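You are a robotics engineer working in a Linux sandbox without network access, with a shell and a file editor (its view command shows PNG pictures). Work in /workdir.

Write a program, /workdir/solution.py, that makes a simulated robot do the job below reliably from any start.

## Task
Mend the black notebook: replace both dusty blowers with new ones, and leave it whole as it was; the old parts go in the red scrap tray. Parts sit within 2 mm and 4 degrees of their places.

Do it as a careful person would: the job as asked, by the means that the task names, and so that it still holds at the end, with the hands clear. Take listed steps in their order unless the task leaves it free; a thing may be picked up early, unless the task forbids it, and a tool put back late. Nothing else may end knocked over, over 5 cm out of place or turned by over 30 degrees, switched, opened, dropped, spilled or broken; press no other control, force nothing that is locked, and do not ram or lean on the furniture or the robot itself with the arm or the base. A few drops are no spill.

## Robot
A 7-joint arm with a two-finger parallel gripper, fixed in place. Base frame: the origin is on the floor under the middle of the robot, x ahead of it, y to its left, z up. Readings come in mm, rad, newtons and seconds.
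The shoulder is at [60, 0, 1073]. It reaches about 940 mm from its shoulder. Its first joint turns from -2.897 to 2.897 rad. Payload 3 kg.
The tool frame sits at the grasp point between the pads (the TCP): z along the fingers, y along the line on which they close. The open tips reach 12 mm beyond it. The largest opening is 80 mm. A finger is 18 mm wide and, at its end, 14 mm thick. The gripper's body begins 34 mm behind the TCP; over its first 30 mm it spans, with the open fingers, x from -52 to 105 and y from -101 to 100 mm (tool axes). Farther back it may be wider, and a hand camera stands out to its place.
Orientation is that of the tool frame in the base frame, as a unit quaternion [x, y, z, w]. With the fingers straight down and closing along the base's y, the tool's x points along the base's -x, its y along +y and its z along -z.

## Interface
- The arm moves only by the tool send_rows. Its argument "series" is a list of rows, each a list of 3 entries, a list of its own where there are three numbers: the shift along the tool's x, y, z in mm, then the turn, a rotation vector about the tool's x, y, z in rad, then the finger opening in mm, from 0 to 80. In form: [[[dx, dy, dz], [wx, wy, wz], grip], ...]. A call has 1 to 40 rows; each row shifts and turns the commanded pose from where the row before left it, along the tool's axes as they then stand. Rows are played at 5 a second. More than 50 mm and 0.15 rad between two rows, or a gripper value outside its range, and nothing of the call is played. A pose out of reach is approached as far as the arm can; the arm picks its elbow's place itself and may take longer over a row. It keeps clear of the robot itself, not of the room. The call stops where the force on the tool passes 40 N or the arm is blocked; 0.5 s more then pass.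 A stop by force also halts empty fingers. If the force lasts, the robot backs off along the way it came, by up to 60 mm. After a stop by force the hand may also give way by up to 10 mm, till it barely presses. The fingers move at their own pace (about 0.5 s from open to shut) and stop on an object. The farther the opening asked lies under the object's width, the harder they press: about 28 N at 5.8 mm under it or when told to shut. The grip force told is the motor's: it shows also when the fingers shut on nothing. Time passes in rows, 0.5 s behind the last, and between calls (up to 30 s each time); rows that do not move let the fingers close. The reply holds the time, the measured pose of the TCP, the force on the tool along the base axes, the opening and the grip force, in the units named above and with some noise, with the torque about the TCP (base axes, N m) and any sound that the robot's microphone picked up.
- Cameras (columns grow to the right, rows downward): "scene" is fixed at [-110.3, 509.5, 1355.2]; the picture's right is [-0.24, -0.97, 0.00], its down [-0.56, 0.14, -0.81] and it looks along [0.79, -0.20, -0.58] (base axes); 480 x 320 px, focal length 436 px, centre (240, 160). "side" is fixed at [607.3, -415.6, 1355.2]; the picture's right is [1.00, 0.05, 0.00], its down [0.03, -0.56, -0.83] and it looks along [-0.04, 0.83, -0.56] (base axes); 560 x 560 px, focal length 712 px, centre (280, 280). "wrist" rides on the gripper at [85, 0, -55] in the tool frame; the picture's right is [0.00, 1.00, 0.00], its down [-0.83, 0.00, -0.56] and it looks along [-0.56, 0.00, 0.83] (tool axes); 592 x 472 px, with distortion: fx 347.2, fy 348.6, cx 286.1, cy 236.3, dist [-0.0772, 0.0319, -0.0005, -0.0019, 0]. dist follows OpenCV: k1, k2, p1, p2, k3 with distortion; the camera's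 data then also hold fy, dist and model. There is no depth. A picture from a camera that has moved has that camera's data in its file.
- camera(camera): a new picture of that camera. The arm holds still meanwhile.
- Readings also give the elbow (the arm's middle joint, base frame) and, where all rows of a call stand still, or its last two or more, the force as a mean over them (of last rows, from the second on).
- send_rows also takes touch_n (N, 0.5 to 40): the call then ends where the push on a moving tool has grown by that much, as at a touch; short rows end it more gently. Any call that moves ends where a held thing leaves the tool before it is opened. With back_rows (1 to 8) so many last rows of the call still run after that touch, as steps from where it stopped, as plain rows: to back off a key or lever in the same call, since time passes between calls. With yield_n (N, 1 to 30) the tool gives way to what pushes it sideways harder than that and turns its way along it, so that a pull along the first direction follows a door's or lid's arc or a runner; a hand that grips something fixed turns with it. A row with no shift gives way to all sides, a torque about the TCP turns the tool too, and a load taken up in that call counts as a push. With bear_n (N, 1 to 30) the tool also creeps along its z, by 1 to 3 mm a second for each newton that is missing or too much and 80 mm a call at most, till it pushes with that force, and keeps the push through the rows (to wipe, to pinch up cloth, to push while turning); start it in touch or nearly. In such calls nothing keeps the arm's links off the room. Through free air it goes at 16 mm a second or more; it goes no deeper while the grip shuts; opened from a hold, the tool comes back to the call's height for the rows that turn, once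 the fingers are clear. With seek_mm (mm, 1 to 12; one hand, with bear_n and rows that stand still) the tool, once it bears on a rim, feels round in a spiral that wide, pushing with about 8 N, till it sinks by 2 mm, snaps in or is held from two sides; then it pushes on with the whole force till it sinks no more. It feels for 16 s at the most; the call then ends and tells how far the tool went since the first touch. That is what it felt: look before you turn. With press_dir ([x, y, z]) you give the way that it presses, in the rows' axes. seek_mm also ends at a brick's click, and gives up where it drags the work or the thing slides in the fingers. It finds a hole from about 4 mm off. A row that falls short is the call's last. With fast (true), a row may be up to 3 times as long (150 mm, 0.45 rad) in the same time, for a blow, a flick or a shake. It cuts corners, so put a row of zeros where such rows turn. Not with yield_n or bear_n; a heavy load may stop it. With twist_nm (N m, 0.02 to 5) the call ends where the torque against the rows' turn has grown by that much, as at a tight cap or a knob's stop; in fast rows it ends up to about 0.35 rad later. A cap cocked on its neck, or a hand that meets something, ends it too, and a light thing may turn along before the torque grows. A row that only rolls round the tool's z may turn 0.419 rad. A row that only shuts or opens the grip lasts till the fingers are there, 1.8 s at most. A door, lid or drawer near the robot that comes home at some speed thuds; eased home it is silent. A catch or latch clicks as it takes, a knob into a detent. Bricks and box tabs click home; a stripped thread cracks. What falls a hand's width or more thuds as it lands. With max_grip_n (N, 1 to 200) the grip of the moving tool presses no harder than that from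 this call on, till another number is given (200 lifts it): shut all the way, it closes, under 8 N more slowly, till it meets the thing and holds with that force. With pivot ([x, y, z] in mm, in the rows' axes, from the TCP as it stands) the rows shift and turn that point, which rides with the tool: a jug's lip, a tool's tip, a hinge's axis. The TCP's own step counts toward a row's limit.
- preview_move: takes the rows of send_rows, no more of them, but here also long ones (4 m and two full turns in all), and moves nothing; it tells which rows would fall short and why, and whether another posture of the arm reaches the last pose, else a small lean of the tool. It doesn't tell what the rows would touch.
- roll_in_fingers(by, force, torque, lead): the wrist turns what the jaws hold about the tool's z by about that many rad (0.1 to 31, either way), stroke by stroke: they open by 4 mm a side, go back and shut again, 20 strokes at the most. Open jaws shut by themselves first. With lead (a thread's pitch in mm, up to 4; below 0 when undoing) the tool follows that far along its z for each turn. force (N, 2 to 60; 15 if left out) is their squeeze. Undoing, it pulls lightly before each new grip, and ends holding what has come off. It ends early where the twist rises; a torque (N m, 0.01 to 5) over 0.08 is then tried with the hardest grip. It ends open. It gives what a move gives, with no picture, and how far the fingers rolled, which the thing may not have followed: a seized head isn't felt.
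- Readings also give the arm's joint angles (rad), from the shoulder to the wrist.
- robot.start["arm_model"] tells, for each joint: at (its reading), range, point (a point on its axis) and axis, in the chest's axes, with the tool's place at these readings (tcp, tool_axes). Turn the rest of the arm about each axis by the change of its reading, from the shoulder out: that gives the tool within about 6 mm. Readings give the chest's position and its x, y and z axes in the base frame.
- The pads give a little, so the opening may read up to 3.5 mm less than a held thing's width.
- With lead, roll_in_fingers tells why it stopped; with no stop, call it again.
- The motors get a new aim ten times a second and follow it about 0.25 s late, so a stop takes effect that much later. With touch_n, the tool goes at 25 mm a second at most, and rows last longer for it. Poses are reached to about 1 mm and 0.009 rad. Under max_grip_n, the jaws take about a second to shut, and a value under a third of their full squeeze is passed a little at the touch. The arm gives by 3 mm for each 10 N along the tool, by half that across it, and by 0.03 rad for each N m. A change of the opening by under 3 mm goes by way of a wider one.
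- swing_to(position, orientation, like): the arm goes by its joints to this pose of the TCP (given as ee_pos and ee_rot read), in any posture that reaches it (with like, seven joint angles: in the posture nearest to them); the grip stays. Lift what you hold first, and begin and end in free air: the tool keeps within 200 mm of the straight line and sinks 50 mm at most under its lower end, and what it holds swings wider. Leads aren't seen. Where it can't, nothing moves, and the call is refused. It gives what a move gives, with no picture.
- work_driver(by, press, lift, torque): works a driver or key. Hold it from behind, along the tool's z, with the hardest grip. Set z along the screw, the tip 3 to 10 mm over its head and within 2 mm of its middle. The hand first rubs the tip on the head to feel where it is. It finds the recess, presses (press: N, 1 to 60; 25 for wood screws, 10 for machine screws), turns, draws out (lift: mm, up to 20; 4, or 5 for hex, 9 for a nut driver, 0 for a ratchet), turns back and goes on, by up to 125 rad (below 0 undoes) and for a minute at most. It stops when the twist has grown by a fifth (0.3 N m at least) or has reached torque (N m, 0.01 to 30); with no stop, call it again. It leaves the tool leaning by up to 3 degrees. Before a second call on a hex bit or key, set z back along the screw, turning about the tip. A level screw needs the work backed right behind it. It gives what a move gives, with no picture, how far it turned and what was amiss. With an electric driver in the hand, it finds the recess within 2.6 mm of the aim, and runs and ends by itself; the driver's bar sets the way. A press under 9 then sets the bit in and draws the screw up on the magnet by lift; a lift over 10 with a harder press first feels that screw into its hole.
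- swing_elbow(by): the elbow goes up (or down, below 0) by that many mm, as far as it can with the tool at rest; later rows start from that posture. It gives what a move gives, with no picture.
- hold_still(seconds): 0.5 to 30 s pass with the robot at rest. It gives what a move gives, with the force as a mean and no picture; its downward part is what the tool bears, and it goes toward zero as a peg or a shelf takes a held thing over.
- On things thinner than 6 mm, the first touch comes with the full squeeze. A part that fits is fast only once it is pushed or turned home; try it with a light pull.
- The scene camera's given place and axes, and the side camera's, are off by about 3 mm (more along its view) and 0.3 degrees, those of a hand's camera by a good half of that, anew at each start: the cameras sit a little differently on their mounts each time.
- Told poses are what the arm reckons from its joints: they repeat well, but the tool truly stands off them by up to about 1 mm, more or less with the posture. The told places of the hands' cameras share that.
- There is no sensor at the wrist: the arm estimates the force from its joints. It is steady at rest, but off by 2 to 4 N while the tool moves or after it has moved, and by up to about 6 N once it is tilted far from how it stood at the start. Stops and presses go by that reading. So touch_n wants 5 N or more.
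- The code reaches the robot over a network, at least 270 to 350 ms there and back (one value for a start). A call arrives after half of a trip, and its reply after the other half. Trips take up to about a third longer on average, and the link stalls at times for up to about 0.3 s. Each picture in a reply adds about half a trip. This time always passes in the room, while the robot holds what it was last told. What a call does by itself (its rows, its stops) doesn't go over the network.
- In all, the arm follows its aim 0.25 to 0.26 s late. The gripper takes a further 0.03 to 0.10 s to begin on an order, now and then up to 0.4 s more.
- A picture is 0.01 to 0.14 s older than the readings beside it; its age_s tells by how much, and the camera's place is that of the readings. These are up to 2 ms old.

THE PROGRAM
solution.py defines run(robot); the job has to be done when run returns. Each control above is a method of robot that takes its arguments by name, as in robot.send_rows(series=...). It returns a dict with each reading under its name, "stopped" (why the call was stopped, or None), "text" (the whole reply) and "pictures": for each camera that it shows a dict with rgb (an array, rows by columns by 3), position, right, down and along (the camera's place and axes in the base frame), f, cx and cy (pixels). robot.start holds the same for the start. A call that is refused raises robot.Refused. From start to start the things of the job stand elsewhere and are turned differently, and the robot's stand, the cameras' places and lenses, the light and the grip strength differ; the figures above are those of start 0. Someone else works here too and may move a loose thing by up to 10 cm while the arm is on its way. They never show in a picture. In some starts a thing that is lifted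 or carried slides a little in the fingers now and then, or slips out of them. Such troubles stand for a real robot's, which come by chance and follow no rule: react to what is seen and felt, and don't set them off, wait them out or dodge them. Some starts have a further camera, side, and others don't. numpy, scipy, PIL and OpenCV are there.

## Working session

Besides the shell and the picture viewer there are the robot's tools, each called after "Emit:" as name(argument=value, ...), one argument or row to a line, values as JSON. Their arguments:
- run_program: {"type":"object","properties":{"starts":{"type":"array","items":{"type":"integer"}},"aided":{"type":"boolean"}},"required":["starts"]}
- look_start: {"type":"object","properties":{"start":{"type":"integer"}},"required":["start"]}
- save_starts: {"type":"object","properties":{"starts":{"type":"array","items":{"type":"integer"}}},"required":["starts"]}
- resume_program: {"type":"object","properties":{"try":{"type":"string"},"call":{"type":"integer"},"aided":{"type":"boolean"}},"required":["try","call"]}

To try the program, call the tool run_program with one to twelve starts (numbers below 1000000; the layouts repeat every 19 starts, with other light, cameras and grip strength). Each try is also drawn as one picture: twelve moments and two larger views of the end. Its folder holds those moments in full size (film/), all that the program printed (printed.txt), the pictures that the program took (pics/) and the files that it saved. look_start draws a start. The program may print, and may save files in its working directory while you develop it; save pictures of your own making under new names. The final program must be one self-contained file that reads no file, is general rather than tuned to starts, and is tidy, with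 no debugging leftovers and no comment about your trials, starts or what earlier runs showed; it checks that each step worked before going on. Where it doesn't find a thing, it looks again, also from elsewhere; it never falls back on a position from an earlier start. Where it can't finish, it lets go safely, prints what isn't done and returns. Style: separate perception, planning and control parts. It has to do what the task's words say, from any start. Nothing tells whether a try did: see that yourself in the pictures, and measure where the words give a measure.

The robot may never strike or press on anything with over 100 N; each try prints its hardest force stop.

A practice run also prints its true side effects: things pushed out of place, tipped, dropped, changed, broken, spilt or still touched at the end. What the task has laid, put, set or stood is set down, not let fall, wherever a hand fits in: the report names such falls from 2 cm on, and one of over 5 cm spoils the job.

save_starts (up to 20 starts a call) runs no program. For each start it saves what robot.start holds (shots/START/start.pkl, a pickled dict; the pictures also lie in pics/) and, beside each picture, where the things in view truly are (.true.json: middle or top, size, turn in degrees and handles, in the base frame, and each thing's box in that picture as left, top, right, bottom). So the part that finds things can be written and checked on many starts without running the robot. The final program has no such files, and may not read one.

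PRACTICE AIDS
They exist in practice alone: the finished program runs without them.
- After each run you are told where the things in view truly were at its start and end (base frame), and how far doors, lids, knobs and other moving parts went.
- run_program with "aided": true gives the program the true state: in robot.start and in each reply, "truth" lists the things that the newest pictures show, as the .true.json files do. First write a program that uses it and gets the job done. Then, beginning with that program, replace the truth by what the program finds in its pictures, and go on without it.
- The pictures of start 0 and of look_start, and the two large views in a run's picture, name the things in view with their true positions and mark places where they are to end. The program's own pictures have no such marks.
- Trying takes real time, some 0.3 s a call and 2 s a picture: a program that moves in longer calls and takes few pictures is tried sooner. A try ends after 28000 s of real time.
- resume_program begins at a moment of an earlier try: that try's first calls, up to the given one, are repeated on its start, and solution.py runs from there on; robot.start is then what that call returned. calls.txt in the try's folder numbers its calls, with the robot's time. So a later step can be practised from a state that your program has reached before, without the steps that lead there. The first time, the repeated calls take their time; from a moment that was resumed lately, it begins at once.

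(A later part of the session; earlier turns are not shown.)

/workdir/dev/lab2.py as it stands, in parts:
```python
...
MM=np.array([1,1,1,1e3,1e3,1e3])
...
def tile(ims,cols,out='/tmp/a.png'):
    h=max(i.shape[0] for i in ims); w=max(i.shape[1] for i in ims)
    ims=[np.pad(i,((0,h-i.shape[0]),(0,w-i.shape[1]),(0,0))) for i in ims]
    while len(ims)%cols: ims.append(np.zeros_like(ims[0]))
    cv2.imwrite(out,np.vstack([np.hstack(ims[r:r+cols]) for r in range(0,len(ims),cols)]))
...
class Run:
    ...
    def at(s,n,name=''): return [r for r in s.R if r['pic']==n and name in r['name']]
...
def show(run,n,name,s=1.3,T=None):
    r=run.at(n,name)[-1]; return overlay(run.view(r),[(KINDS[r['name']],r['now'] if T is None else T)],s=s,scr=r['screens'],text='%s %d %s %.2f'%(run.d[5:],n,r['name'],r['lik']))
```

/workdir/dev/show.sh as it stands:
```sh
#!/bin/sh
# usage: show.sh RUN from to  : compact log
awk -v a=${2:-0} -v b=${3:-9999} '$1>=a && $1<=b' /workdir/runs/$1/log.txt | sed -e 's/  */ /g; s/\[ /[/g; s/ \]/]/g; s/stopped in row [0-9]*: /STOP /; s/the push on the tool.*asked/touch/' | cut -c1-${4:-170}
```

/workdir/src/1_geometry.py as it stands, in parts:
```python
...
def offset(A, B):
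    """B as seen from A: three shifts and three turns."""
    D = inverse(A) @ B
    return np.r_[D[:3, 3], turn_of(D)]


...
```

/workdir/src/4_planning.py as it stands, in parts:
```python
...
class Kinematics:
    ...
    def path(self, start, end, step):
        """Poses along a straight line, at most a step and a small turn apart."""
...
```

```bash
cd /workdir; python3 - <<'EOF'
import sys; sys.path.insert(0,'dev')
from lab2 import *
a=Run('014_start10'); b=Run('014_start16')
r=a.at(115)[-1]; print(offset(r['bench'],r['now'])*MM)
tile([show(a,111,'blower'),show(a,115,'blower'),show(b,127,'blower'),show(a,184,'notebook')],2)
EOF
dev/show.sh 014_start10 172 200 130 | grep -v "max_grip" | grep "PLAN\|SETB\|touch_n': 7\|SEE\|NOT\|FOUND" | cut -c1-125;  dev/show.sh 014_start10 212 222 130 | grep "PLAN\|SETB\|touch_n': 7\|SEE\|NOT\|FOUND" | cut -c1-125
```

```text
[ 8.22  2.8  -0.14 73.75  4.8  -2.86]
174 SEE dusty blower 0.91 [332.4 -75.1 -12. -89.7 0.7] d [0.1 -0.1 -0. -12.4 1.2 -0.7] dust 0.71
174 PLAN new blower lack 0.0 cost 0.37 from [339.8 56.9 -1.2 -1.3 1.8] to [-187.8 3.3 -1. -0.2 0.]
176 SEE new blower 0.80 [340.4 59.9 -11.1 0.2 1.1] d [0.3 3.1 -4.4 0.2 31. 26.] dust 0.35
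178 SEE new blower 0.83 [340.7 60. -11.3 0.2 0.9] d [0.3 0.1 -0.2 4. -0.2 0.8] dust nan
179 mv 6 {'touch_n': 7} [341.6 59.9 -6.7 0.4 0.4] w 64.8 F [-0.4 -0.1 0.1] 
182 SEE new blower 0.84 [340. 59.9 -2.9 0.2 0.5] d [-0.5 -0.2 0.1 19.6 0.5 -1.7] dust 0.27
184 SEE new blower 0.84 [-188. 6.9 11.6 0.3 1.5] d [0.1 -0. 0.3 -2. -24. 2.9] dust 0.39
184 NOT notebook 0.18 [-89.9 -38.9 -0.1 -0.2 0.] d [0. 0. 0. 0. 0. 0.] 
184 NOT notebook 0.21 [-89.9 -38.9 -0.1 -0.2 0.] d [0. 0. 0. 0. 0. 0.] 
184 SETBACK the notebook was not where it had been
194 FOUND notebook 0.92 [-46.5 -5.7 0.7 2.5 0.] 5.9s
196 FOUND new blower 0.84 [-171.5 7.6 4.3 7.4 26.] 4.5s
196 PLAN new blower lack 0.0 cost 0.55 from [-171.1 7.6 9.9 7.4 16.] to [-148.3 31.9 -0.4 2.5 10.]
198 SEE new blower 0.85 [-171.5 7.1 4.4 7.3 26.4] d [-0. -0.4 0. -7.7 6.9 -1.6] dust 0.27
200 SEE new blower 0.79 [-171.1 6.9 4.7 7.4 26.5] d [0.2 -0.2 0.5 -1.5 1.1 1.] dust 0.20
216 SEE new blower 0.88 [-147.4 31.5 -6.4 2.8 1.1] d [-0.5 -0.1 -0.3 -16.5 9.9 6.4] dust 0.27
216 PLAN new blower lack 0.0 cost 0.28 from [340.3 59.5 -4.7 -0.4 1.1] to [48.9 40.5 -0.5 2.6 0.]
218 NOT new blower 0.00 [340.4 59.5 -10.1 -0.4 1.1] d [0. 0. 0. 0. 0. 0.] 
218 NOT new blower 0.00 [340.4 59.5 -10.1 -0.4 1.1] d [0. 0. 0. 0. 0. 0.] 
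218 SETBACK the new blower was not where it had been
220 FOUND new blower 0.87 [239.6 60. -11.4 -0.2 0.3] 2.5s
220 PLAN new blower lack 0.0 cost 0.22 from [239.6 60. -6. -0.2 0.3] to [48.9 40.5 -0.5 2.6 0.]
222 SEE new blower 0.83 [239.8 59.7 -11.2 -0.3 0.5] d [0.2 -0.3 0.2 -3.6 3.2 -2.4] dust 0.37
```

View /tmp/a.png

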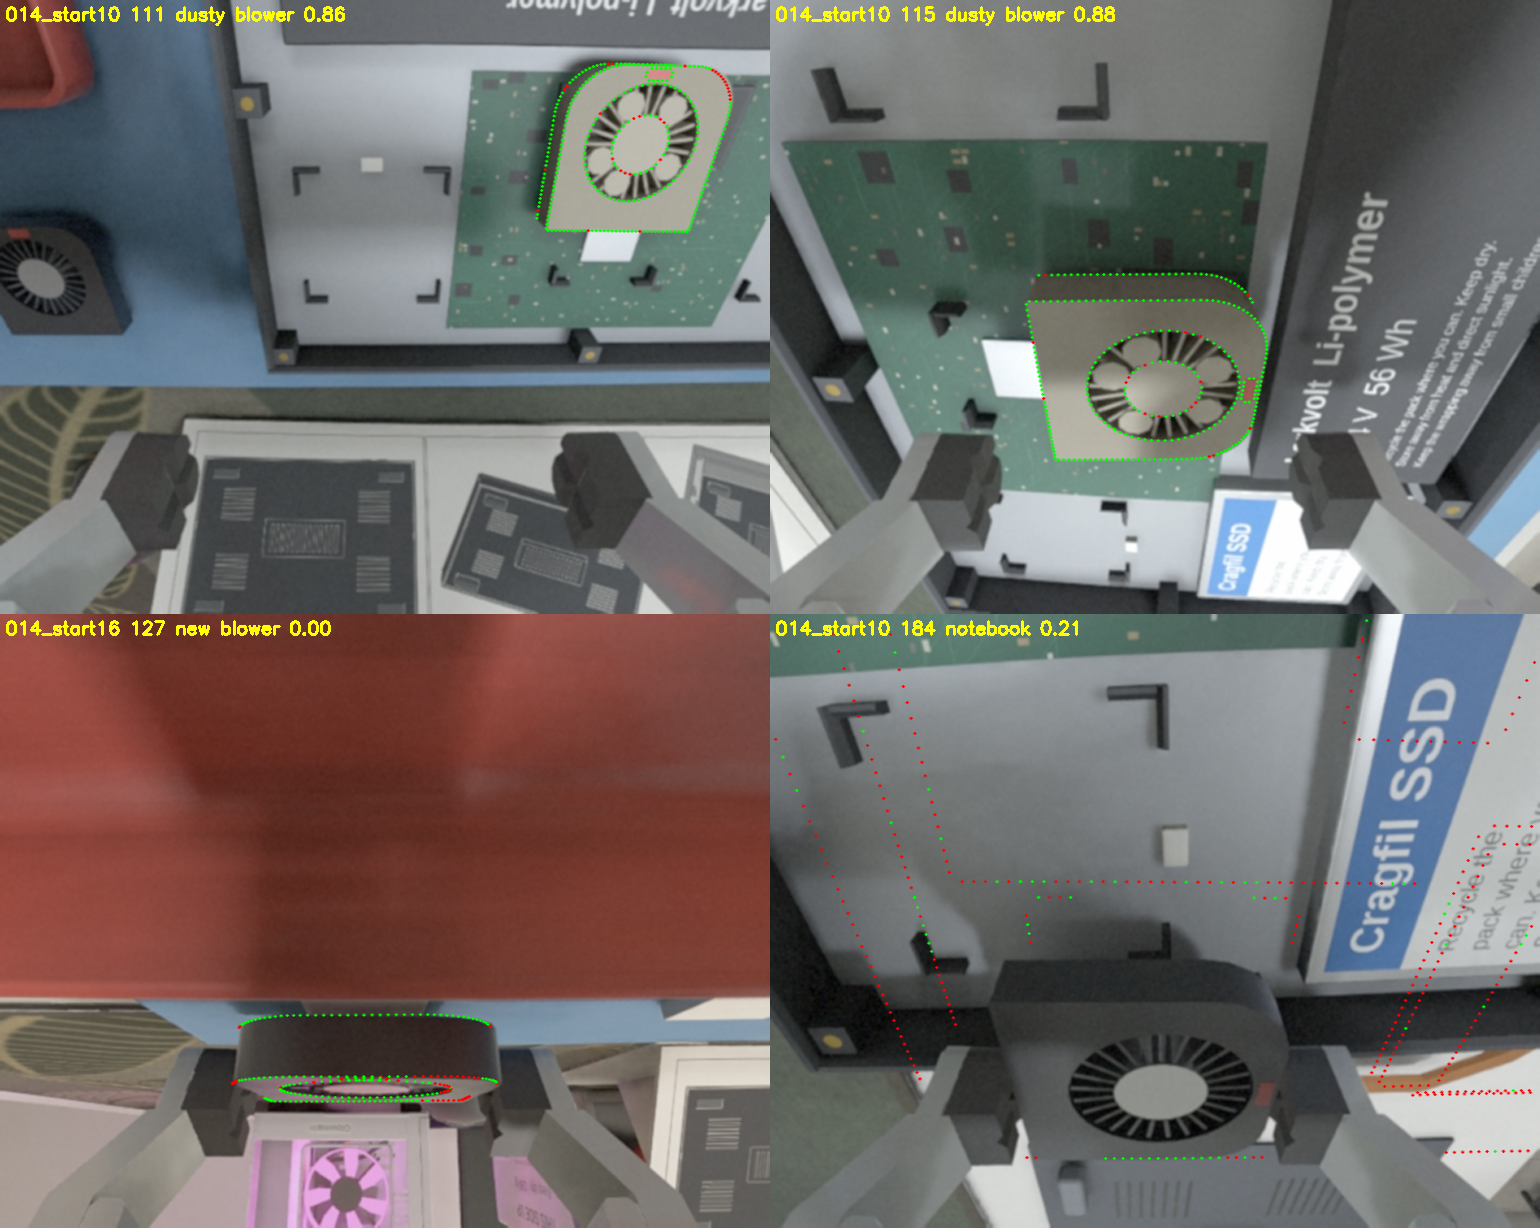

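```bash
cd /workdir; wc -l src/*; cat src/1_geometry.py src/2_things.py
```

```text
  142 src/1_geometry.py
  221 src/2_things.py
  377 src/3_perception.py
  235 src/4_planning.py
  451 src/5_control.py
 1426 total
"""Replaces the two dusty blowers of the black notebook.

The bottom cover and the heat pipe are laid aside, the dusty blowers go into the scrap tray,
the new ones into their seats, and the pipe and the cover go back. Things are found by fitting
models of their edges to the pictures of the wrist camera. Every move of a part is checked by
a new look and repeated from there if it did not work. Lengths are in mm, angles in rad.
"""

from contextlib import suppress
from dataclasses import dataclass
from functools import partial
from itertools import product
from typing import Callable

import cv2
import numpy as np
from scipy import fft
from scipy.ndimage import maximum_filter1d
from scipy.optimize import least_squares
from scipy.spatial.transform import Rotation

# ======================================================================
# Geometry
# ======================================================================


def pose(at=(0, 0, 0), turn=(0, 0, 0)):
    """A 4x4 pose from a position and a rotation vector."""
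    T = np.eye(4)
    T[:3, :3] = Rotation.from_rotvec(turn).as_matrix()
    T[:3, 3] = at
    return T


def level(x, y, z, yaw=0.0):
    return pose((x, y, z), (0, 0, yaw))


def inverse(T):
    out = np.eye(4)
    out[:3, :3] = T[:3, :3].T
    out[:3, 3] = -T[:3, :3].T @ T[:3, 3]
    return out


def apply(T, points):
    return np.asarray(points, float) @ T[:3, :3].T + T[:3, 3]


def turn_of(T):
    return Rotation.from_matrix(T[:3, :3]).as_rotvec()


def offset(A, B):
    """B as seen from A: three shifts and three turns."""
    D = inverse(A) @ B
    return np.r_[D[:3, 3], turn_of(D)]


def distance(A, B):
    return np.linalg.norm(A[:3, 3] - B[:3, 3])


def yaw_of(T):
    return np.arctan2(T[1, 0], T[0, 0])


def tilt_of(T):
    return np.arccos(min(1.0, abs(T[2, 2])))


def flat(T):
    return level(*T[:3, 3], yaw_of(T))


def settled(T):
    """A pose without its tilt, where that is too small to count."""
    return flat(T) if tilt_of(T) < 0.05 else T


def raised(T, by):
    return level(0, 0, by) @ T


def wrap(angle):
    return (angle + np.pi) % (2 * np.pi) - np.pi


def box(x, y, z):
    """An axis-parallel box, as its low and its high corner, from three spans."""
    return np.sort(np.array([x, y, z], float), axis=1).T


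def walls(x, y, thickness, z):
    """The four walls round a rectangle with the outer half sizes x and y."""
    return [wall for side in (-1, 1)
            for wall in (box((-x, x), (side * y, side * (y - thickness)), z),
                         box((side * x, side * (x - thickness)), (-y, y), z))]


def faces(solids, spacing, end):
    """Points over the low (end 0) or the high (end 1) z faces of boxes."""
    points = []
    for solid in solids:
        xs, ys = (np.linspace(a, b, int(np.ceil((b - a) / spacing)) + 1) for a, b in solid.T[:2])
        points += [(x, y, solid[end, 2]) for x in xs for y in ys]
    return np.array(points)


def crossing(starts, rays, solids):
    """How far along its ray each point enters and leaves each box."""
    rays = np.where(np.abs(rays) < 1e-9, 1e-9, rays)[..., None, :]
    low, high = ((solids[None, :, end] - starts[:, None]) / rays for end in (0, 1))
    return np.minimum(low, high).max(axis=2), np.maximum(low, high).min(axis=2)


def widened(solids, by):
    return solids + np.outer((-1, 1), np.ones(3) * by)


def rectangle(x, y):
    return [(x[0], y[0]), (x[1], y[0]), (x[1], y[1]), (x[0], y[1]), (x[0], y[0])]


def arc(x, y, radius, start=0.0, end=2 * np.pi, pieces=24):
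    angles = np.linspace(start, end, pieces + 1)
    return list(zip(x + radius * np.cos(angles), y + radius * np.sin(angles)))


def rounded(x, y, radius):
    path = []
    for k, (sx, sy) in enumerate(((1, 1), (-1, 1), (-1, -1), (1, -1))):
        path += arc(sx * (x - radius), sy * (y - radius), radius,
                    k * np.pi / 2, (k + 1) * np.pi / 2, 5)
    return path + path[:1]


def mirrored(path, sx, sy=1, at=(0, 0)):
    """A mirrored and shifted path that keeps its sense of rotation."""
    return [(at[0] + sx * x, at[1] + sy * y) for x, y in path][::sx * sy]


# ======================================================================
# The things. Each frame lies on the thing's top; as the parts sit in the
# notebook, x runs along its long side and y toward its hinges.
# ======================================================================


class Shape:
    """What a rigid thing looks like: points on its edges, and boxes for its bulk."""

    def __init__(self, solids, spacing, plane=0.0):
        self.solids = np.array(solids)
        self.underside = faces(self.solids, 7.0, 0)
        self.depth = -self.solids[:, 0, 2].min()
        self.spacing = spacing
        self.plane = plane
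        self.points, self.tangents = np.zeros((0, 3)), np.zeros((0, 3))
        self.signs, self.sides = np.zeros(0), np.zeros(0)

    def edge(self, path, z, sign=0, side=0, margin=0.0):
        """Adds a level edge. Its sign is 1 where its left is the brighter side and -1 where the
        darker; its side is 1 where it shows only from its left and -1 only from its right."""
        for a, b in zip(path[:-1], path[1:]):
            a, b = np.r_[a, z], np.r_[b, z]
            length = np.linalg.norm(b - a)
            count = max(1, round((length - 2 * margin) / self.spacing))
            along = margin + (np.arange(count) + 0.5) / count * (length - 2 * margin)
            tangent = (b - a) / length
            self.points = np.vstack([self.points, a + along[:, None] * tangent])
            self.tangents = np.vstack([self.tangents, np.tile(tangent, (count, 1))])
            self.signs = np.r_[self.signs, np.full(count, sign)]
            self.sides = np.r_[self.sides, np.full(count, side)]

    def spread(self, play):
        """The shifts and turns that each move the farthest edge by about play."""
        x, y = np.abs(self.points[:, :2]).max(axis=0)
        return play / np.array([1, 1, 1, y, x, np.hypot(x, y)])

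    def block(self, path, z, sign=0, margin=0.0):
        """Adds the silhouette of an upright block with a counter-clockwise outline."""
        self.edge(path, z[0], sign, -1, margin)
        self.edge(path, z[1], sign, 1, margin)


CORNERS = list(product((-1, 1), (-1, 1)))
BLOWER_SEATS = [level(-98, 42, -6.3), level(98, 42, -6.3)]
PIPE_SEAT = level(0, 42, -3.7)
TRAY_FLOOR = -20.0
BOARD, TABLE = -28.0, -42.0
LEAFLET = np.array([box((-230, 230), (175, 400), (TABLE, 100)),
                    box((-230, 230), (215, 400), (100, 230))])


def cover_shape():
    feet = [box((sx * 96.5, sx * 127.5), (sy * 73, sy * 83), (0, 9)) for sx, sy in CORNERS]
    shape = Shape([box((-141.5, 141.5), (-96.5, 96.5), (-3, 0)),
                   box((-49, 49), (-21.5, 21.5), (0, 9.5)), *feet], spacing=3.0)
    shape.edge(rectangle((-141.5, 141.5), (-96.5, 96.5)), 0, margin=1)
    shape.block(rectangle((-50, 50), (-21.9, 21.9)), (0, 9.5), margin=5)
    for x in range(-42, 43, 7):
        shape.edge(rectangle((x - 1.55, x + 1.55), (-16, 16)), 10.2, margin=1)
    for sx, sy in CORNERS:
        shape.edge(mirrored(rectangle((95.6, 128.3), (72.6, 83.3)), sx, sy), 9.2, margin=3)
        for y in range(22, 59, 6):
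            shape.edge(mirrored(rectangle((70, 110), (y - 1.1, y + 1.1)), sx, sy), 0.2, margin=0.7)
    return shape


def case_shape():
    floor = -17.3
    posts = [box((x - 4.5, x + 4.5), (y - 4.5, y + 4.5), (floor, -3))
             for x, y in [(-137.5, -5), (137.5, -12), (0, 92.5), (-42, -92.5),
                          *((sx * 137.5, sy * 92.5) for sx, sy in CORNERS)]]
    shape = Shape([box((-145, 145), (-100, 100), (BOARD, floor)), *walls(145, 100, 3, (floor, 0)),
                   box((-131.5, -48.5), (-85.5, -18.5), (floor, -11)),
                   box((-34.7, 124.7), (-85.8, -28.3), (floor, -7)),
                   box((-34, 34), (-17, 11), (floor, -13.6)),
                   *(box((x - 3.8, x + 3.8), (9.2, 13.8), (floor, -14.6)) for x in (-98, 98)),
                   *posts], spacing=2.5, plane=-16.6)
    shape.edge(rectangle((-145.1, 145.1), (-100.1, 100.1)), 0.1, sign=-1, side=1, margin=2)
    shape.edge(rectangle((-142.1, 142.1), (-97.1, 97.1)), 0, sign=1, side=-1, margin=12)
    shape.edge(rectangle((-142, 142), (-97, 97)), floor, sign=1, side=1, margin=12)
    shape.block([(64, -20.7), (64, 87), (-64, 87), (-64, -15)], (floor, -16), margin=1)
    shape.edge(rectangle((-131.6, -48.5), (-85.5, -18.5)), -11, sign=1, margin=1)
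    shape.edge(rectangle((-128.2, -52.2), (-40.1, -22.1)), -11, sign=-1, margin=1)
    shape.block(rectangle((-34.8, 124.8), (-85.8, -28.2)), (floor, -7), sign=-1, margin=2)
    shape.block(rectangle((-34.1, 34.1), (-17.1, 11.1)), (-16, -13.6), sign=-1, margin=1)
    shape.edge(rectangle((-11, 11), (33, 51)), -14.3, sign=1, margin=1)
    for seat, (sx, sy) in product(BLOWER_SEATS, CORNERS):
        bracket = mirrored([(29.4, 18), (29.4, 29.4), (18, 29.4)], sx, sy, seat[:2, 3])
        shape.block(bracket, (floor, -13.3), sign=-1, margin=1)
    return shape


def blower_shape():
    shape = Shape([box((-26.7, 26.7), (-11, 26.7), (-11, 0)), box((-22, 22), (-22, 0), (-11, 0)),
                   box((-11, 11), (-26.7, 0), (-11, 0))], spacing=1.5)
    outline = [(27, -11.2), (27, 27), (-27, 27), *arc(-11.2, -11.2, 15.8, np.pi, 1.5 * np.pi, 10),
               *arc(11.2, -11.2, 15.8, 1.5 * np.pi, 2 * np.pi, 10)]
    shape.edge(outline, -0.1)
    shape.edge(outline, -11.1, side=-1)
    shape.edge(arc(0, -3, 18.9, pieces=64), -0.1, sign=-1)
    shape.edge(arc(0, -3, 9.6, pieces=32), -0.4, sign=1)
    shape.edge(rectangle((-4.1, 4.1), (-26.1, -22.8)), 0, margin=0.5)
    return shape


def pipe_shape():
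    tube = [((20, 55), (-3.7, 3.7)), ((55, 67), (-2, 11)), ((67, 79), (6, 20)),
            ((78, 88), (16, 30)), ((84, 94), (28, 42)), ((93, 126), (36.4, 43.8))]
    shape = Shape([box((-20, 20), (-17, 17), (-10.6, -0.2)),
                   *(box((k * 71, k * 124.6), (31.8, 45.2), (-13.5, -2.4)) for k in (-1, 1)),
                   *(box(k * np.array(x), y, (-1.5, 0.3)) for x, y in tube for k in (-1, 1))],
                  spacing=1.5)
    spine = np.array([(22, 0), (55, 0), (79.1, 17.1), (93.2, 40.1), (121, 40.1)])
    for k in (-1, 1):
        shape.block(mirrored([(20, 7), (20, 17), (-20, 17), (-20, 7)], k, k), (-2.1, 0), margin=1)
        shape.block(mirrored([(86, 45.4), (71, 45.4), (71, 31.6), (80, 31.6)], k),
                    (-13.5, -2.3), margin=1)
        shape.edge(mirrored([(98, 31.6), (124.5, 31.6)], k), -2.3, side=1, margin=1)
        for a, b in zip(spine[:-1], spine[1:]):
            half = 3.7 * (b - a)[::-1] * [-1, 1] / np.linalg.norm(b - a)
            shape.edge(mirrored([a - half, b - half], k), 0.4, margin=2)
            shape.edge(mirrored([b + half, a + half], k), 0.4, margin=2)
    for sx, sy in CORNERS:
        shape.edge(arc(sx * 15, sy * 12, 2.3, pieces=10), 0.7, sign=1)
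    return shape


def tray_shape():
    shape = Shape([box((-92, 92), (-59.5, 59.5), (-24, TRAY_FLOOR)),
                   *walls(94.8, 62.3, 2.5, (-24, -0.2))], spacing=3.0)
    shape.edge(rounded(94.8, 62.3, 10), 0, side=1)
    shape.edge(rounded(92.3, 59.9, 8), 0.1)
    return shape


def spots(path, z=0.0):
    return np.array([(x, y, z) for x, y in path], float)


def redness(rgb):
    return (rgb[0] - rgb[1]) / (rgb[0] + rgb[1] + 1)


def red_inside(colour):
    return not redness(colour(spots(rounded(84, 52, 8), TRAY_FLOOR))) < 0.12


def dust(colour):
    """How bright a blower's housing is beside its hub: dust makes the two alike."""
    housing, hub = colour(spots(arc(0, -3, 21.5))), colour(spots(arc(0, -3, 6)))
    return housing.sum() / (hub.sum() + 1)


def marked(colour):
    """Whether a blower's red mark is where it belongs, unless it is hidden."""
    mark = colour(spots((x, -24.5) for x in range(-2, 3)))
    return not redness(mark) < redness(colour(spots(arc(0, -3, 21.5)))) + 0.06


@dataclass(frozen=True)
class Kind:
    """How a kind of thing is recognised, and how it is held."""

    shape: Shape
    cell: float                 # the grain of the search for it
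    stand_off: float            # how far above it the tool stands for a good look
    coloured: Callable = lambda colour: True
    turns: float = np.pi        # the range of turns that the search tells apart
    tilts: tuple = ()           # how it may lie after a fall
    width: float = 0.0          # between the fingers
    tips: tuple = ()            # how far below its top they reach: by choice and at most
    headings: tuple = (0.0, np.pi)

    @property
    def opening(self):
        return self.width + 11


def blower_kind(coloured):
    return Kind(blower_shape(), 1.25, 65, coloured, turns=2 * np.pi, tilts=(0.25, 0.5, 0.75),
                width=54, tips=(6.6, 10.2), headings=(0.0, np.pi, np.pi / 2, -np.pi / 2))


CASE = Kind(case_shape(), 2.0, 140, turns=2 * np.pi)
TRAY = Kind(tray_shape(), 2.0, 140, red_inside)
COVER = Kind(cover_shape(), 2.5, 105, tilts=(0.07, 0.14, 0.21), width=44, tips=(-1.3, -1.0))
PIPE = Kind(pipe_shape(), 2.0, 90, tilts=(0.09, 0.18, 0.3), width=34, tips=(8.3, 8.8))
OLD_BLOWER = blower_kind(lambda colour: marked(colour) and not dust(colour) < 0.65)
NEW_BLOWER = blower_kind(lambda colour: marked(colour) and not dust(colour) > 0.8)


class Thing:
    """A thing on the bench: where it was last seen, and the thing that it rests in."""

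    def __init__(self, name, kind):
        self.name, self.kind = name, kind
        self.pose = None
        self.holder = None
        self.lost = False
        self.missed_grips = 0

    @property
    def body(self):
        return self.pose, self.kind.shape.solids


# The hand, in the tool frame.
TIP = 12.0
CAMERA = pose((85, 0, -55), (0, -np.arctan2(85, 125), 0)) @ level(0, 0, 0, np.pi / 2)
HAND_BODY = np.array([box((-35, 35), (-101, 101), (-64, -34)), box((-52, 35), (-50, 50), (-64, -34)),
                      box((35, 105), (-25, 25), (-80, -44))])


def finger_solids(opening):
    steps = [((-9, 9), (0, 14), (-10, TIP)), ((-9, 9), (4, 20), (-22, -4)),
             ((-10, 10), (1, 27), (-50, -16))]
    return np.array([box(x, side * (opening / 2 + np.array(y)), z)
                     for x, y, z in steps for side in (-1, 1)])
```

```bash
cd /workdir; cat dev/build.sh; ls dev
```

```text
#!/bin/sh
# usage: dev/build.sh [extra dev files...]; with none, the clean program
cd /workdir; cat src/[1-9]_*.py > solution.py
for f in "$@"; do cat dev/$f.py >> solution.py; done
python3 -m py_compile solution.py && wc -l solution.py
arm.py
base.py
build.sh
case9.pkl
caseposes.pkl
core.py
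e1.py
e2.py
e3.py
e4.py
e5.py
e6.py
e7.py
e8.py
e9.py
lab.py
lab2.py
m1.py
m2.py
m3.py
m4.py
m5.py
m6.py
m7.py
m8.py
m9.pkl
mont.py
mounts.pkl
pf.py
pf2.py
shapes.py
show.sh
spy.py
t1.py
t2.py
t3.py
t4.py
t5.py
vis.py
x1.py
```

```bash
cd /workdir; cat src/3_perception.py
```

```text
# ======================================================================
# Perception: pictures
# ======================================================================


def behind(eye, points, T, solids):
    """Which points the boxes of a thing at pose T hide from the eye."""
    back = inverse(T)
    starts = apply(back, points)
    rays = apply(back, eye) - starts
    enter, leave = crossing(starts, rays, widened(solids, -0.2))
    skin = 1.0 / np.linalg.norm(rays, axis=1)[:, None]
    return ((leave > np.maximum(enter, skin)) & (enter < 1)).any(axis=1)


class View:
    """One picture with its camera; for the wrist camera, also the tool's pose."""

    def __init__(self, picture, mount=None, opening=80.0):
        self.rgb = cv2.GaussianBlur(picture["rgb"].astype(np.float32), (0, 0), 0.7)
        self.focal = np.array([picture["f"], picture.get("fy", picture["f"])])
        self.centre = np.array([picture["cx"], picture["cy"]]) - 0.5
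        self.dist = np.array(picture.get("dist", np.zeros(5)), float)
        axes = np.column_stack([picture["right"], picture["down"], picture["along"]])
        self.told = pose(picture["position"], Rotation.from_matrix(axes).as_rotvec())
        self.camera, self.screens = self.told, []
        if mount is not None:
            self.camera = self.told @ mount
            self.tool = self.told @ inverse(CAMERA)
            self.screens = [(self.tool, widened(finger_solids(opening), 1.5))]
        slope = np.linalg.norm(self.rgb[:, 2:] - self.rgb[:, :-2], axis=2) / 2
        self.noise = max(0.5, float(np.percentile(slope, 35)))

    def project(self, points):
        """Pixels of base-frame points, and whether each falls inside the picture."""
        local = apply(inverse(self.camera), points)
        depth = np.maximum(local[..., 2], 1.0)
        x, y = np.clip(local[..., 0] / depth, -3, 3), np.clip(local[..., 1] / depth, -3, 3)
        k1, k2, p1, p2, k3 = self.dist
        r2 = x * x + y * y
        gain = 1 + r2 * (k1 + r2 * (k2 + r2 * k3))
        bent = np.stack([x * gain + 2 * p1 * x * y + p2 * (r2 + 2 * x * x),
                         y * gain + p1 * (r2 + 2 * y * y) + 2 * p2 * x * y], axis=-1)
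        pixels = bent * self.focal + self.centre
        inside = (pixels > 3).all(-1) & (pixels < np.array(self.rgb.shape[1::-1]) - 4).all(-1)
        return pixels, inside & (local[..., 2] > 20) & (r2 < 3)

    def sample(self, pixels):
        pixels = pixels.astype(np.float32)
        return cv2.remap(self.rgb, pixels[..., 0], pixels[..., 1], cv2.INTER_LINEAR,
                         borderMode=cv2.BORDER_REPLICATE)

    def sees(self, points, screens=()):
        seen = self.project(points)[1]
        for T, solids in [*self.screens, *screens]:
            seen[seen] = ~behind(self.camera[:3, 3], points[seen], T, solids)
        return seen

    def colour(self, points, screens=()):
        """The median colour at some points; not a number where they are hidden."""
        seen = self.sees(points, screens)
        if seen.mean() < 0.25:
            return np.full(3, np.nan)
        return np.median(self.sample(self.project(points[seen])[0][None])[0], axis=0)

    def from_above(self, frame, half, cell):
        """The picture laid onto the plane of a frame, and the mask of what is in view."""
        xs, ys = (np.arange(-round(h / cell), round(h / cell) + 1) * cell for h in half)
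        points = apply(frame, np.stack([*np.meshgrid(xs, ys), np.zeros((len(ys), len(xs)))], -1))
        pixels, seen = self.project(points)
        coarse = self.sees(points[::4, ::4].reshape(-1, 3)).reshape(points[::4, ::4].shape[:2])
        seen &= np.kron(coarse, np.ones((4, 4), bool))[:len(ys), :len(xs)]
        across, along = np.gradient(pixels, axis=1) / 4, np.gradient(pixels, axis=0) / 4
        return sum(self.sample(pixels + i * across + j * along) for i, j in CORNERS) / 4, seen


# ======================================================================
# Perception: fitting a shape to the edges in a picture
# ======================================================================


def edge_points(view, shape, T, screens, limit=None):
    """The edge points in view: sign, pixel, normal in the picture, and the slopes at which
    each moves along that normal (px) as the thing shifts and turns in its own frame."""
    points = apply(T, shape.points)
    to_camera = inverse(view.camera) @ T
    facing = np.cross(shape.tangents, inverse(to_camera)[:3, 3] - shape.points)[:, 2]
    index = np.flatnonzero((facing * shape.sides >= 0)
                           & view.sees(points, [(T, shape.solids), *screens]))
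    if limit and len(index) > limit:
        index = index[np.linspace(0, len(index) - 1, limit).astype(int)]
    pixels = view.project(points[index])[0]
    along = view.project(points[index] + 0.1 * shape.tangents[index] @ T[:3, :3].T)[0] - pixels
    normals = along[:, ::-1] * [1, -1] / (np.linalg.norm(along, axis=1)[:, None] + 1e-12)
    local = apply(to_camera, shape.points[index])
    push = normals * view.focal / local[:, 2:]
    push = np.column_stack([push, -(push * local[:, :2]).sum(axis=1) / local[:, 2]])
    push = push @ to_camera[:3, :3]
    slopes = np.hstack([push, np.cross(shape.points[index], push)])
    return shape.signs[index], pixels, normals, slopes.astype(np.float32)


def edges_near(view, signs, pixels, normals, reach, count):
    """The clearest edges that cross each normal within reach: how far along it they lie
    (px), and how clear they are (0 to 1)."""
    steps = np.arange(-2 * np.ceil(reach) - 3, 2 * np.ceil(reach) + 4, dtype=np.float32) / 2
    line = pixels[:, None] + steps[None, :, None] * normals[:, None]
    along = normals[:, None, ::-1] * [-1, 1]
    strips = [view.sample(line + k * along) for k in (-2, -1, 0, 1, 2)]
    profile = sum(strips) / len(strips)
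    slope = (profile[:, 4:] - profile[:, :-4]) / 2
    skew = np.linalg.norm(strips[-1] - strips[0], axis=2)[:, 3:-3] / 4
    strength = np.linalg.norm(slope, axis=2)
    here, before, after = strength[:, 1:-1], strength[:, :-2], strength[:, 2:]
    peak = (here >= before) & (here > after) & (skew < 0.6 * here)
    peak &= signs[:, None] * slope[:, 1:-1].sum(axis=2) >= 0
    clear = peak * here ** 2 / (here ** 2 + (1.5 * view.noise) ** 2)
    way = steps[3:-3] + peak * (after - before) / np.maximum(4 * (2 * here - before - after), 1e-6)
    best = np.argsort(-clear * np.exp(-0.1 * (way / reach) ** 2), axis=1)[:, :count]
    return np.take_along_axis(way, best, 1), np.take_along_axis(clear, best, 1)


def fit(view, shape, T, spread, screens=()):
    """Moves a pose, by about its spread (three shifts, three turns), till the shape's edges
    lie on those in the picture. Many trial poses climb at once and the best one is kept."""
    start, spread = T, np.array(spread, float)
    chance = np.random.default_rng(0)
    for trials, scatter, widths in ((96, 1.0, (4, 3, 3, 2, 2, 1.5, 1.5, 1, 1)),
                                    (24, 0.35, (3, 2, 2, 1.5, 1.5, 1, 1)),
                                    (1, 0.0, (1.5, 1, 1, 1)), (1, 0.0, (1, 0.8, 0.8, 0.8))):
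        *points, slopes = edge_points(view, shape, T, screens, 500 if trials > 1 else None)
        if len(slopes) == 0:
            break
        reach = min(30, 3 + 2.5 * scatter * np.linalg.norm(slopes * spread, axis=1).mean())
        ways, clears = edges_near(view, *points, reach, 5)
        squares = (slopes[:, :, None] * slopes[:, None, :]).reshape(-1, 36)
        steps = chance.normal(size=(trials, 6)) * spread * scatter
        steps[0] = 0
        gone = offset(start, T)
        for width in widths:
            misses = ways - (steps.astype(np.float32) @ slopes.T)[:, :, None]
            likes = clears * np.exp(-0.5 * (misses / width) ** 2)
            strain = (gone + steps) / spread
            score = likes.max(axis=2).sum(axis=1) - 0.5 * (strain ** 2).sum(axis=1)
            weights = likes ** 2 / (likes.sum(axis=2, keepdims=True) + 0.02)
            firmness = (weights.sum(axis=2) @ squares).reshape(-1, 6, 6) + np.diag(spread ** -2)
            pull = (weights * misses).sum(axis=2) @ slopes - strain / spread
            steps += np.linalg.solve(firmness, pull[:, :, None])[:, :, 0]
        step = steps[score.argmax()]
        T = T @ pose(step[:3], step[3:])
    return T


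def likeness(view, kind, T, screens=()):
    """The share of a thing's edges in view that the picture bears out at this pose. It is low
    where only the edges of one direction agree, and zero where too little of the thing shows
    or its colours are wrong."""
    *points, slopes = edge_points(view, kind.shape, T, screens)
    crosswise = np.abs(slopes[:, 0]) > np.abs(slopes[:, 1])
    if len(slopes) < 70 or min(crosswise.sum(), (~crosswise).sum()) < 12:
        return 0.0
    if not kind.coloured(lambda own: view.colour(apply(T, own), screens)):
        return 0.0
    ways, clears = edges_near(view, *points, 2.0, 2)
    borne = (clears * np.exp(-0.5 * ways ** 2)).max(axis=1)
    return min(borne.mean(), borne[crosswise].mean() + 0.2, borne[~crosswise].mean() + 0.2)


LIKE_ENOUGH, SURE = 0.52, 0.72


# ======================================================================
# Perception: searching a picture
# ======================================================================


def edge_field(view, frame, half, cell):
    """Edge directions on a plane, as complex numbers of twice their angle."""
    image, seen = view.from_above(frame, half, cell)
    slope = (cv2.Sobel(image, cv2.CV_32F, 1, 0) + 1j * cv2.Sobel(image, cv2.CV_32F, 0, 1)) / 8
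    energy = cv2.GaussianBlur((np.abs(slope) ** 2).sum(axis=2), (0, 0), 1.0)
    field = (slope ** 2).sum(axis=2) / (energy + (1.5 * view.noise) ** 2)
    field *= cv2.erode(seen.astype(np.uint8), np.ones((3, 3), np.uint8))
    real, imaginary = (cv2.GaussianBlur(part, (0, 0), 0.7) for part in (field.real, field.imag))
    return (real + 1j * imaginary).astype(np.complex64)


def sweep(view, kind, frames, span, turns):
    """Scored poses at which a thing may lie on the planes of the frames, within span of their
    origins and turned by up to half of turns either way."""
    shape, cell = kind.shape, kind.cell
    own = np.abs(shape.points[:, 2] - shape.plane) < 1.5
    points, tangents = (part[own, :2] @ [1, 1j] for part in (shape.points, shape.tangents))
    rim = int(np.abs(points).max() / cell) + 2
    middle = round(span / cell)
    size = [fft.next_fast_len(2 * (middle + rim) + 1)] * 2
    yaws = np.arange(-turns / 2, turns / 2, 2.5 / rim)
    stencils = np.zeros((len(yaws), *size), np.complex64)
    for stencil, spin in zip(stencils, np.exp(1j * yaws)):
        at = np.round(points * spin / cell)
        np.add.at(stencil, (at.imag.astype(int), at.real.astype(int)), -(tangents * spin) ** 2)
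    stencils = np.conj(fft.fft2(stencils, overwrite_x=True))
    inner, near, found = slice(rim, rim + 2 * middle + 1), round(6 / cell), []
    for frame in frames:
        field = edge_field(view, frame @ level(0, 0, shape.plane), [(middle + rim) * cell] * 2, cell)
        scores = fft.ifft2(fft.fft2(field, size) * stencils, overwrite_x=True).real[:, inner, inner]
        for _ in range(6):
            k, row, column = np.unravel_index(scores.argmax(), scores.shape)
            found.append((scores[k, row, column],
                          frame @ level((column - middle) * cell, (row - middle) * cell, 0, yaws[k])))
            scores[np.abs(wrap(yaws - yaws[k])) < 0.6, max(0, row - near):row + near + 1,
                   max(0, column - near):column + near + 1] = -np.inf
    return found


def best_pose(view, kind, seeds, spread, screens=(), taken=()):
    """Fits the most promising seeds; the best pose that is not taken by another thing, or None."""
    tried, best, best_likeness = [], None, LIKE_ENOUGH
    for _, seed in sorted(seeds, key=lambda scored: -scored[0]):
        if any(distance(seed, other) < 25 for other in taken) or any(
                np.linalg.norm(offset(other, seed) / spread) < 2 for other in tried):
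            continue
        tried.append(seed)
        T = fit(view, kind.shape, seed, spread, screens)
        T = fit(view, kind.shape, T, np.array(spread) / 2, screens)
        share = likeness(view, kind, T, screens)
        if share > best_likeness:
            best, best_likeness = T, share
        if len(tried) == 16:
            break
    return best


def search(view, kind, around, heights, span, screens=(), taken=()):
    """The pose of a thing that lies about level near a pose, its top at one of the heights."""
    frames = [level(*around[:2, 3], z, yaw_of(around)) for z in heights]
    seeds = sweep(view, kind, frames, span, kind.turns)
    turn = kind.cell / 70
    return best_pose(view, kind, seeds, (2, 2, 4, turn, turn, turn), screens, taken)


def search_tilted(view, kind, around, heights, span, screens=(), taken=()):
    """The pose of a thing that has come to lie aslant near a pose."""
    slants = [pose(turn=(tilt * np.cos(way), tilt * np.sin(way), 0))
              for tilt in kind.tilts for way in np.arange(8) * np.pi / 4]
    frames = [level(*around[:2, 3], z, yaw_of(around)) @ slant for z in heights for slant in slants]
    seeds = sweep(view, kind, frames, span, 1.2)
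    turn = kind.tilts[0] / 3
    return best_pose(view, kind, seeds, (2.5, 2.5, 4, turn, turn, turn / 2), screens, taken)


def dark_on_blue(view, frame, span):
    """Places on a plane where something large and dark lies on blue, the likeliest first."""
    cell = 10.0
    image, seen = view.from_above(frame, (span, span), cell)
    bright = image.mean(axis=2)
    blue = seen & (image[..., 2] - image[..., 0] > 0.3 * bright) & (image[..., 1] > image[..., 0])
    dark = seen & ~blue & (bright < 0.6 * np.percentile(bright[seen], 75))
    radius = np.hypot(*np.mgrid[-22:23, -22:23]) * cell
    disc, ring = (radius < 90).astype(float), ((radius > 110) & (radius < 220)).astype(float)
    score = cv2.filter2D(dark.astype(float), -1, disc / disc.sum()) ** 2
    score *= cv2.filter2D(blue.astype(float), -1, ring / ring.sum())
    places = []
    for _ in range(2):
        row, column = np.unravel_index(score.argmax(), score.shape)
        if score[row, column] > 0.01:
            places.append(frame @ level(column * cell - span, row * cell - span, 0))
        score[max(0, row - 20):row + 21, max(0, column - 20):column + 21] = 0
    return places


def clutter(view, frame, half, cell):
    """A map of a plane that is 1 where there is an edge or nothing can be seen."""
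    image, seen = view.from_above(frame, half, cell)
    image = cv2.GaussianBlur(image, (0, 0), 1.0)
    slope = np.hypot(*np.gradient(image, axis=(0, 1))) / (image + 10)
    return (~seen | (slope.max(axis=2) > 0.13)).astype(np.float32)


def solve_mount(views, poses):
    """The correction of the wrist camera's mount under which all views put one level thing in
    the same place; also that place, and the largest misfit."""
    corners = spots(rectangle((-90, 90), (-50, 50))[:4])
    seen = [apply(inverse(view.camera) @ T, corners) for view, T in zip(views, poses)]

    def misfits(x):
        mount, place = pose(x[:3], x[3:6]), level(*x[6:])
        return np.ravel([apply(view.told @ mount, own) - apply(place, corners)
                         for view, own in zip(views, seen)])

    def costs(x):
        return np.r_[misfits(x) / 0.5, x[:3] / 3, x[3:6] / 0.004]

    x = least_squares(costs, np.r_[np.zeros(6), poses[0][:3, 3], yaw_of(poses[0])],
                      x_scale=[1, 1, 1, 0.01, 0.01, 0.01, 1, 1, 1, 0.01]).x
    return pose(x[:3], x[3:6]), level(*x[6:]), np.abs(misfits(x)).max()




# ======================================================================
# Perception: keeping track of the things
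# ======================================================================


class Scene:
    """The things on the bench. The bench's frame is where the closed notebook was found, with
    y pointing away from the robot."""

    MAP_HALF, MAP_CELL = (700.0, 200.0), 5.0

    def __init__(self):
        self.bench = None
        self.clutter = 1.0
        self.case = Thing("notebook", CASE)
        self.cover = Thing("cover", COVER)
        self.pipe = Thing("heat pipe", PIPE)
        self.tray = Thing("scrap tray", TRAY)
        self.old = [Thing("dusty blower", OLD_BLOWER) for _ in BLOWER_SEATS]
        self.new = [Thing("new blower", NEW_BLOWER) for _ in BLOWER_SEATS]
        self.things = [self.case, self.cover, self.pipe, self.tray, *self.old, *self.new]

    def others(self, thing):
        return [other for other in self.things if other is not thing and other.pose is not None]

    def bodies(self, but=None):
        return [other.body for other in self.others(but)]

    def set_bench(self, T):
        self.bench = self.cover.pose = self.case.pose = T
        self.cover.holder = self.case

    def map_clutter(self, view):
        seen = clutter(view, raised(self.bench, TABLE), self.MAP_HALF, self.MAP_CELL)
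        self.clutter = np.minimum(self.clutter, seen)

    def place(self, thing, T):
        """Notes where a thing was seen. What rests in it has gone along, and so has the
        notebook with a part that is fast in it."""
        if thing.holder is self.case and distance(T, thing.pose) > 5:
            moved = flat(T @ inverse(thing.pose) @ self.case.pose)
            self.place(self.case, raised(moved, self.case.pose[2, 3] - moved[2, 3]))
        T = T if thing.kind.tilts else flat(T)
        for other in self.others(thing):
            if other.holder is thing:
                other.pose = T @ inverse(thing.pose) @ other.pose
        thing.pose, thing.lost = T, False

    def follow(self, view, thing, play=2.0):
        """Measures a thing that should be within about play of where it was; False if not."""
        kind, screens = thing.kind, self.bodies(thing)
        spread = kind.shape.spread(play)
        if not kind.tilts:
            spread[3:5] = 0.002
        T = fit(view, kind.shape, thing.pose, spread, screens)
        if likeness(view, kind, T, screens) < LIKE_ENOUGH:
            return False
        self.place(thing, T)
        return True

    def find(self, view, thing, around, span):
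        """Searches a picture for a thing within span of a pose; False if it is not there."""
        kind, screens = thing.kind, self.bodies(thing)
        taken = [other.pose for other in self.others(thing)
                 if other.kind.width == kind.width > 0 and not other.lost]
        heights = self.bench[2, 3] + kind.shape.depth + np.linspace(TABLE, 0, 4)

        def rating(T):
            return 0.0 if T is None else likeness(view, kind, T, screens)

        T = search(view, kind, around, heights, span, screens, taken)
        if kind.tilts and thing.pose is not None and rating(T) < SURE:
            aslant = search_tilted(view, kind, around, heights[1:], 60, screens, taken)
            T = max(T, aslant, key=rating)
        if T is not None:
            self.place(thing, T)
        return T is not None
```

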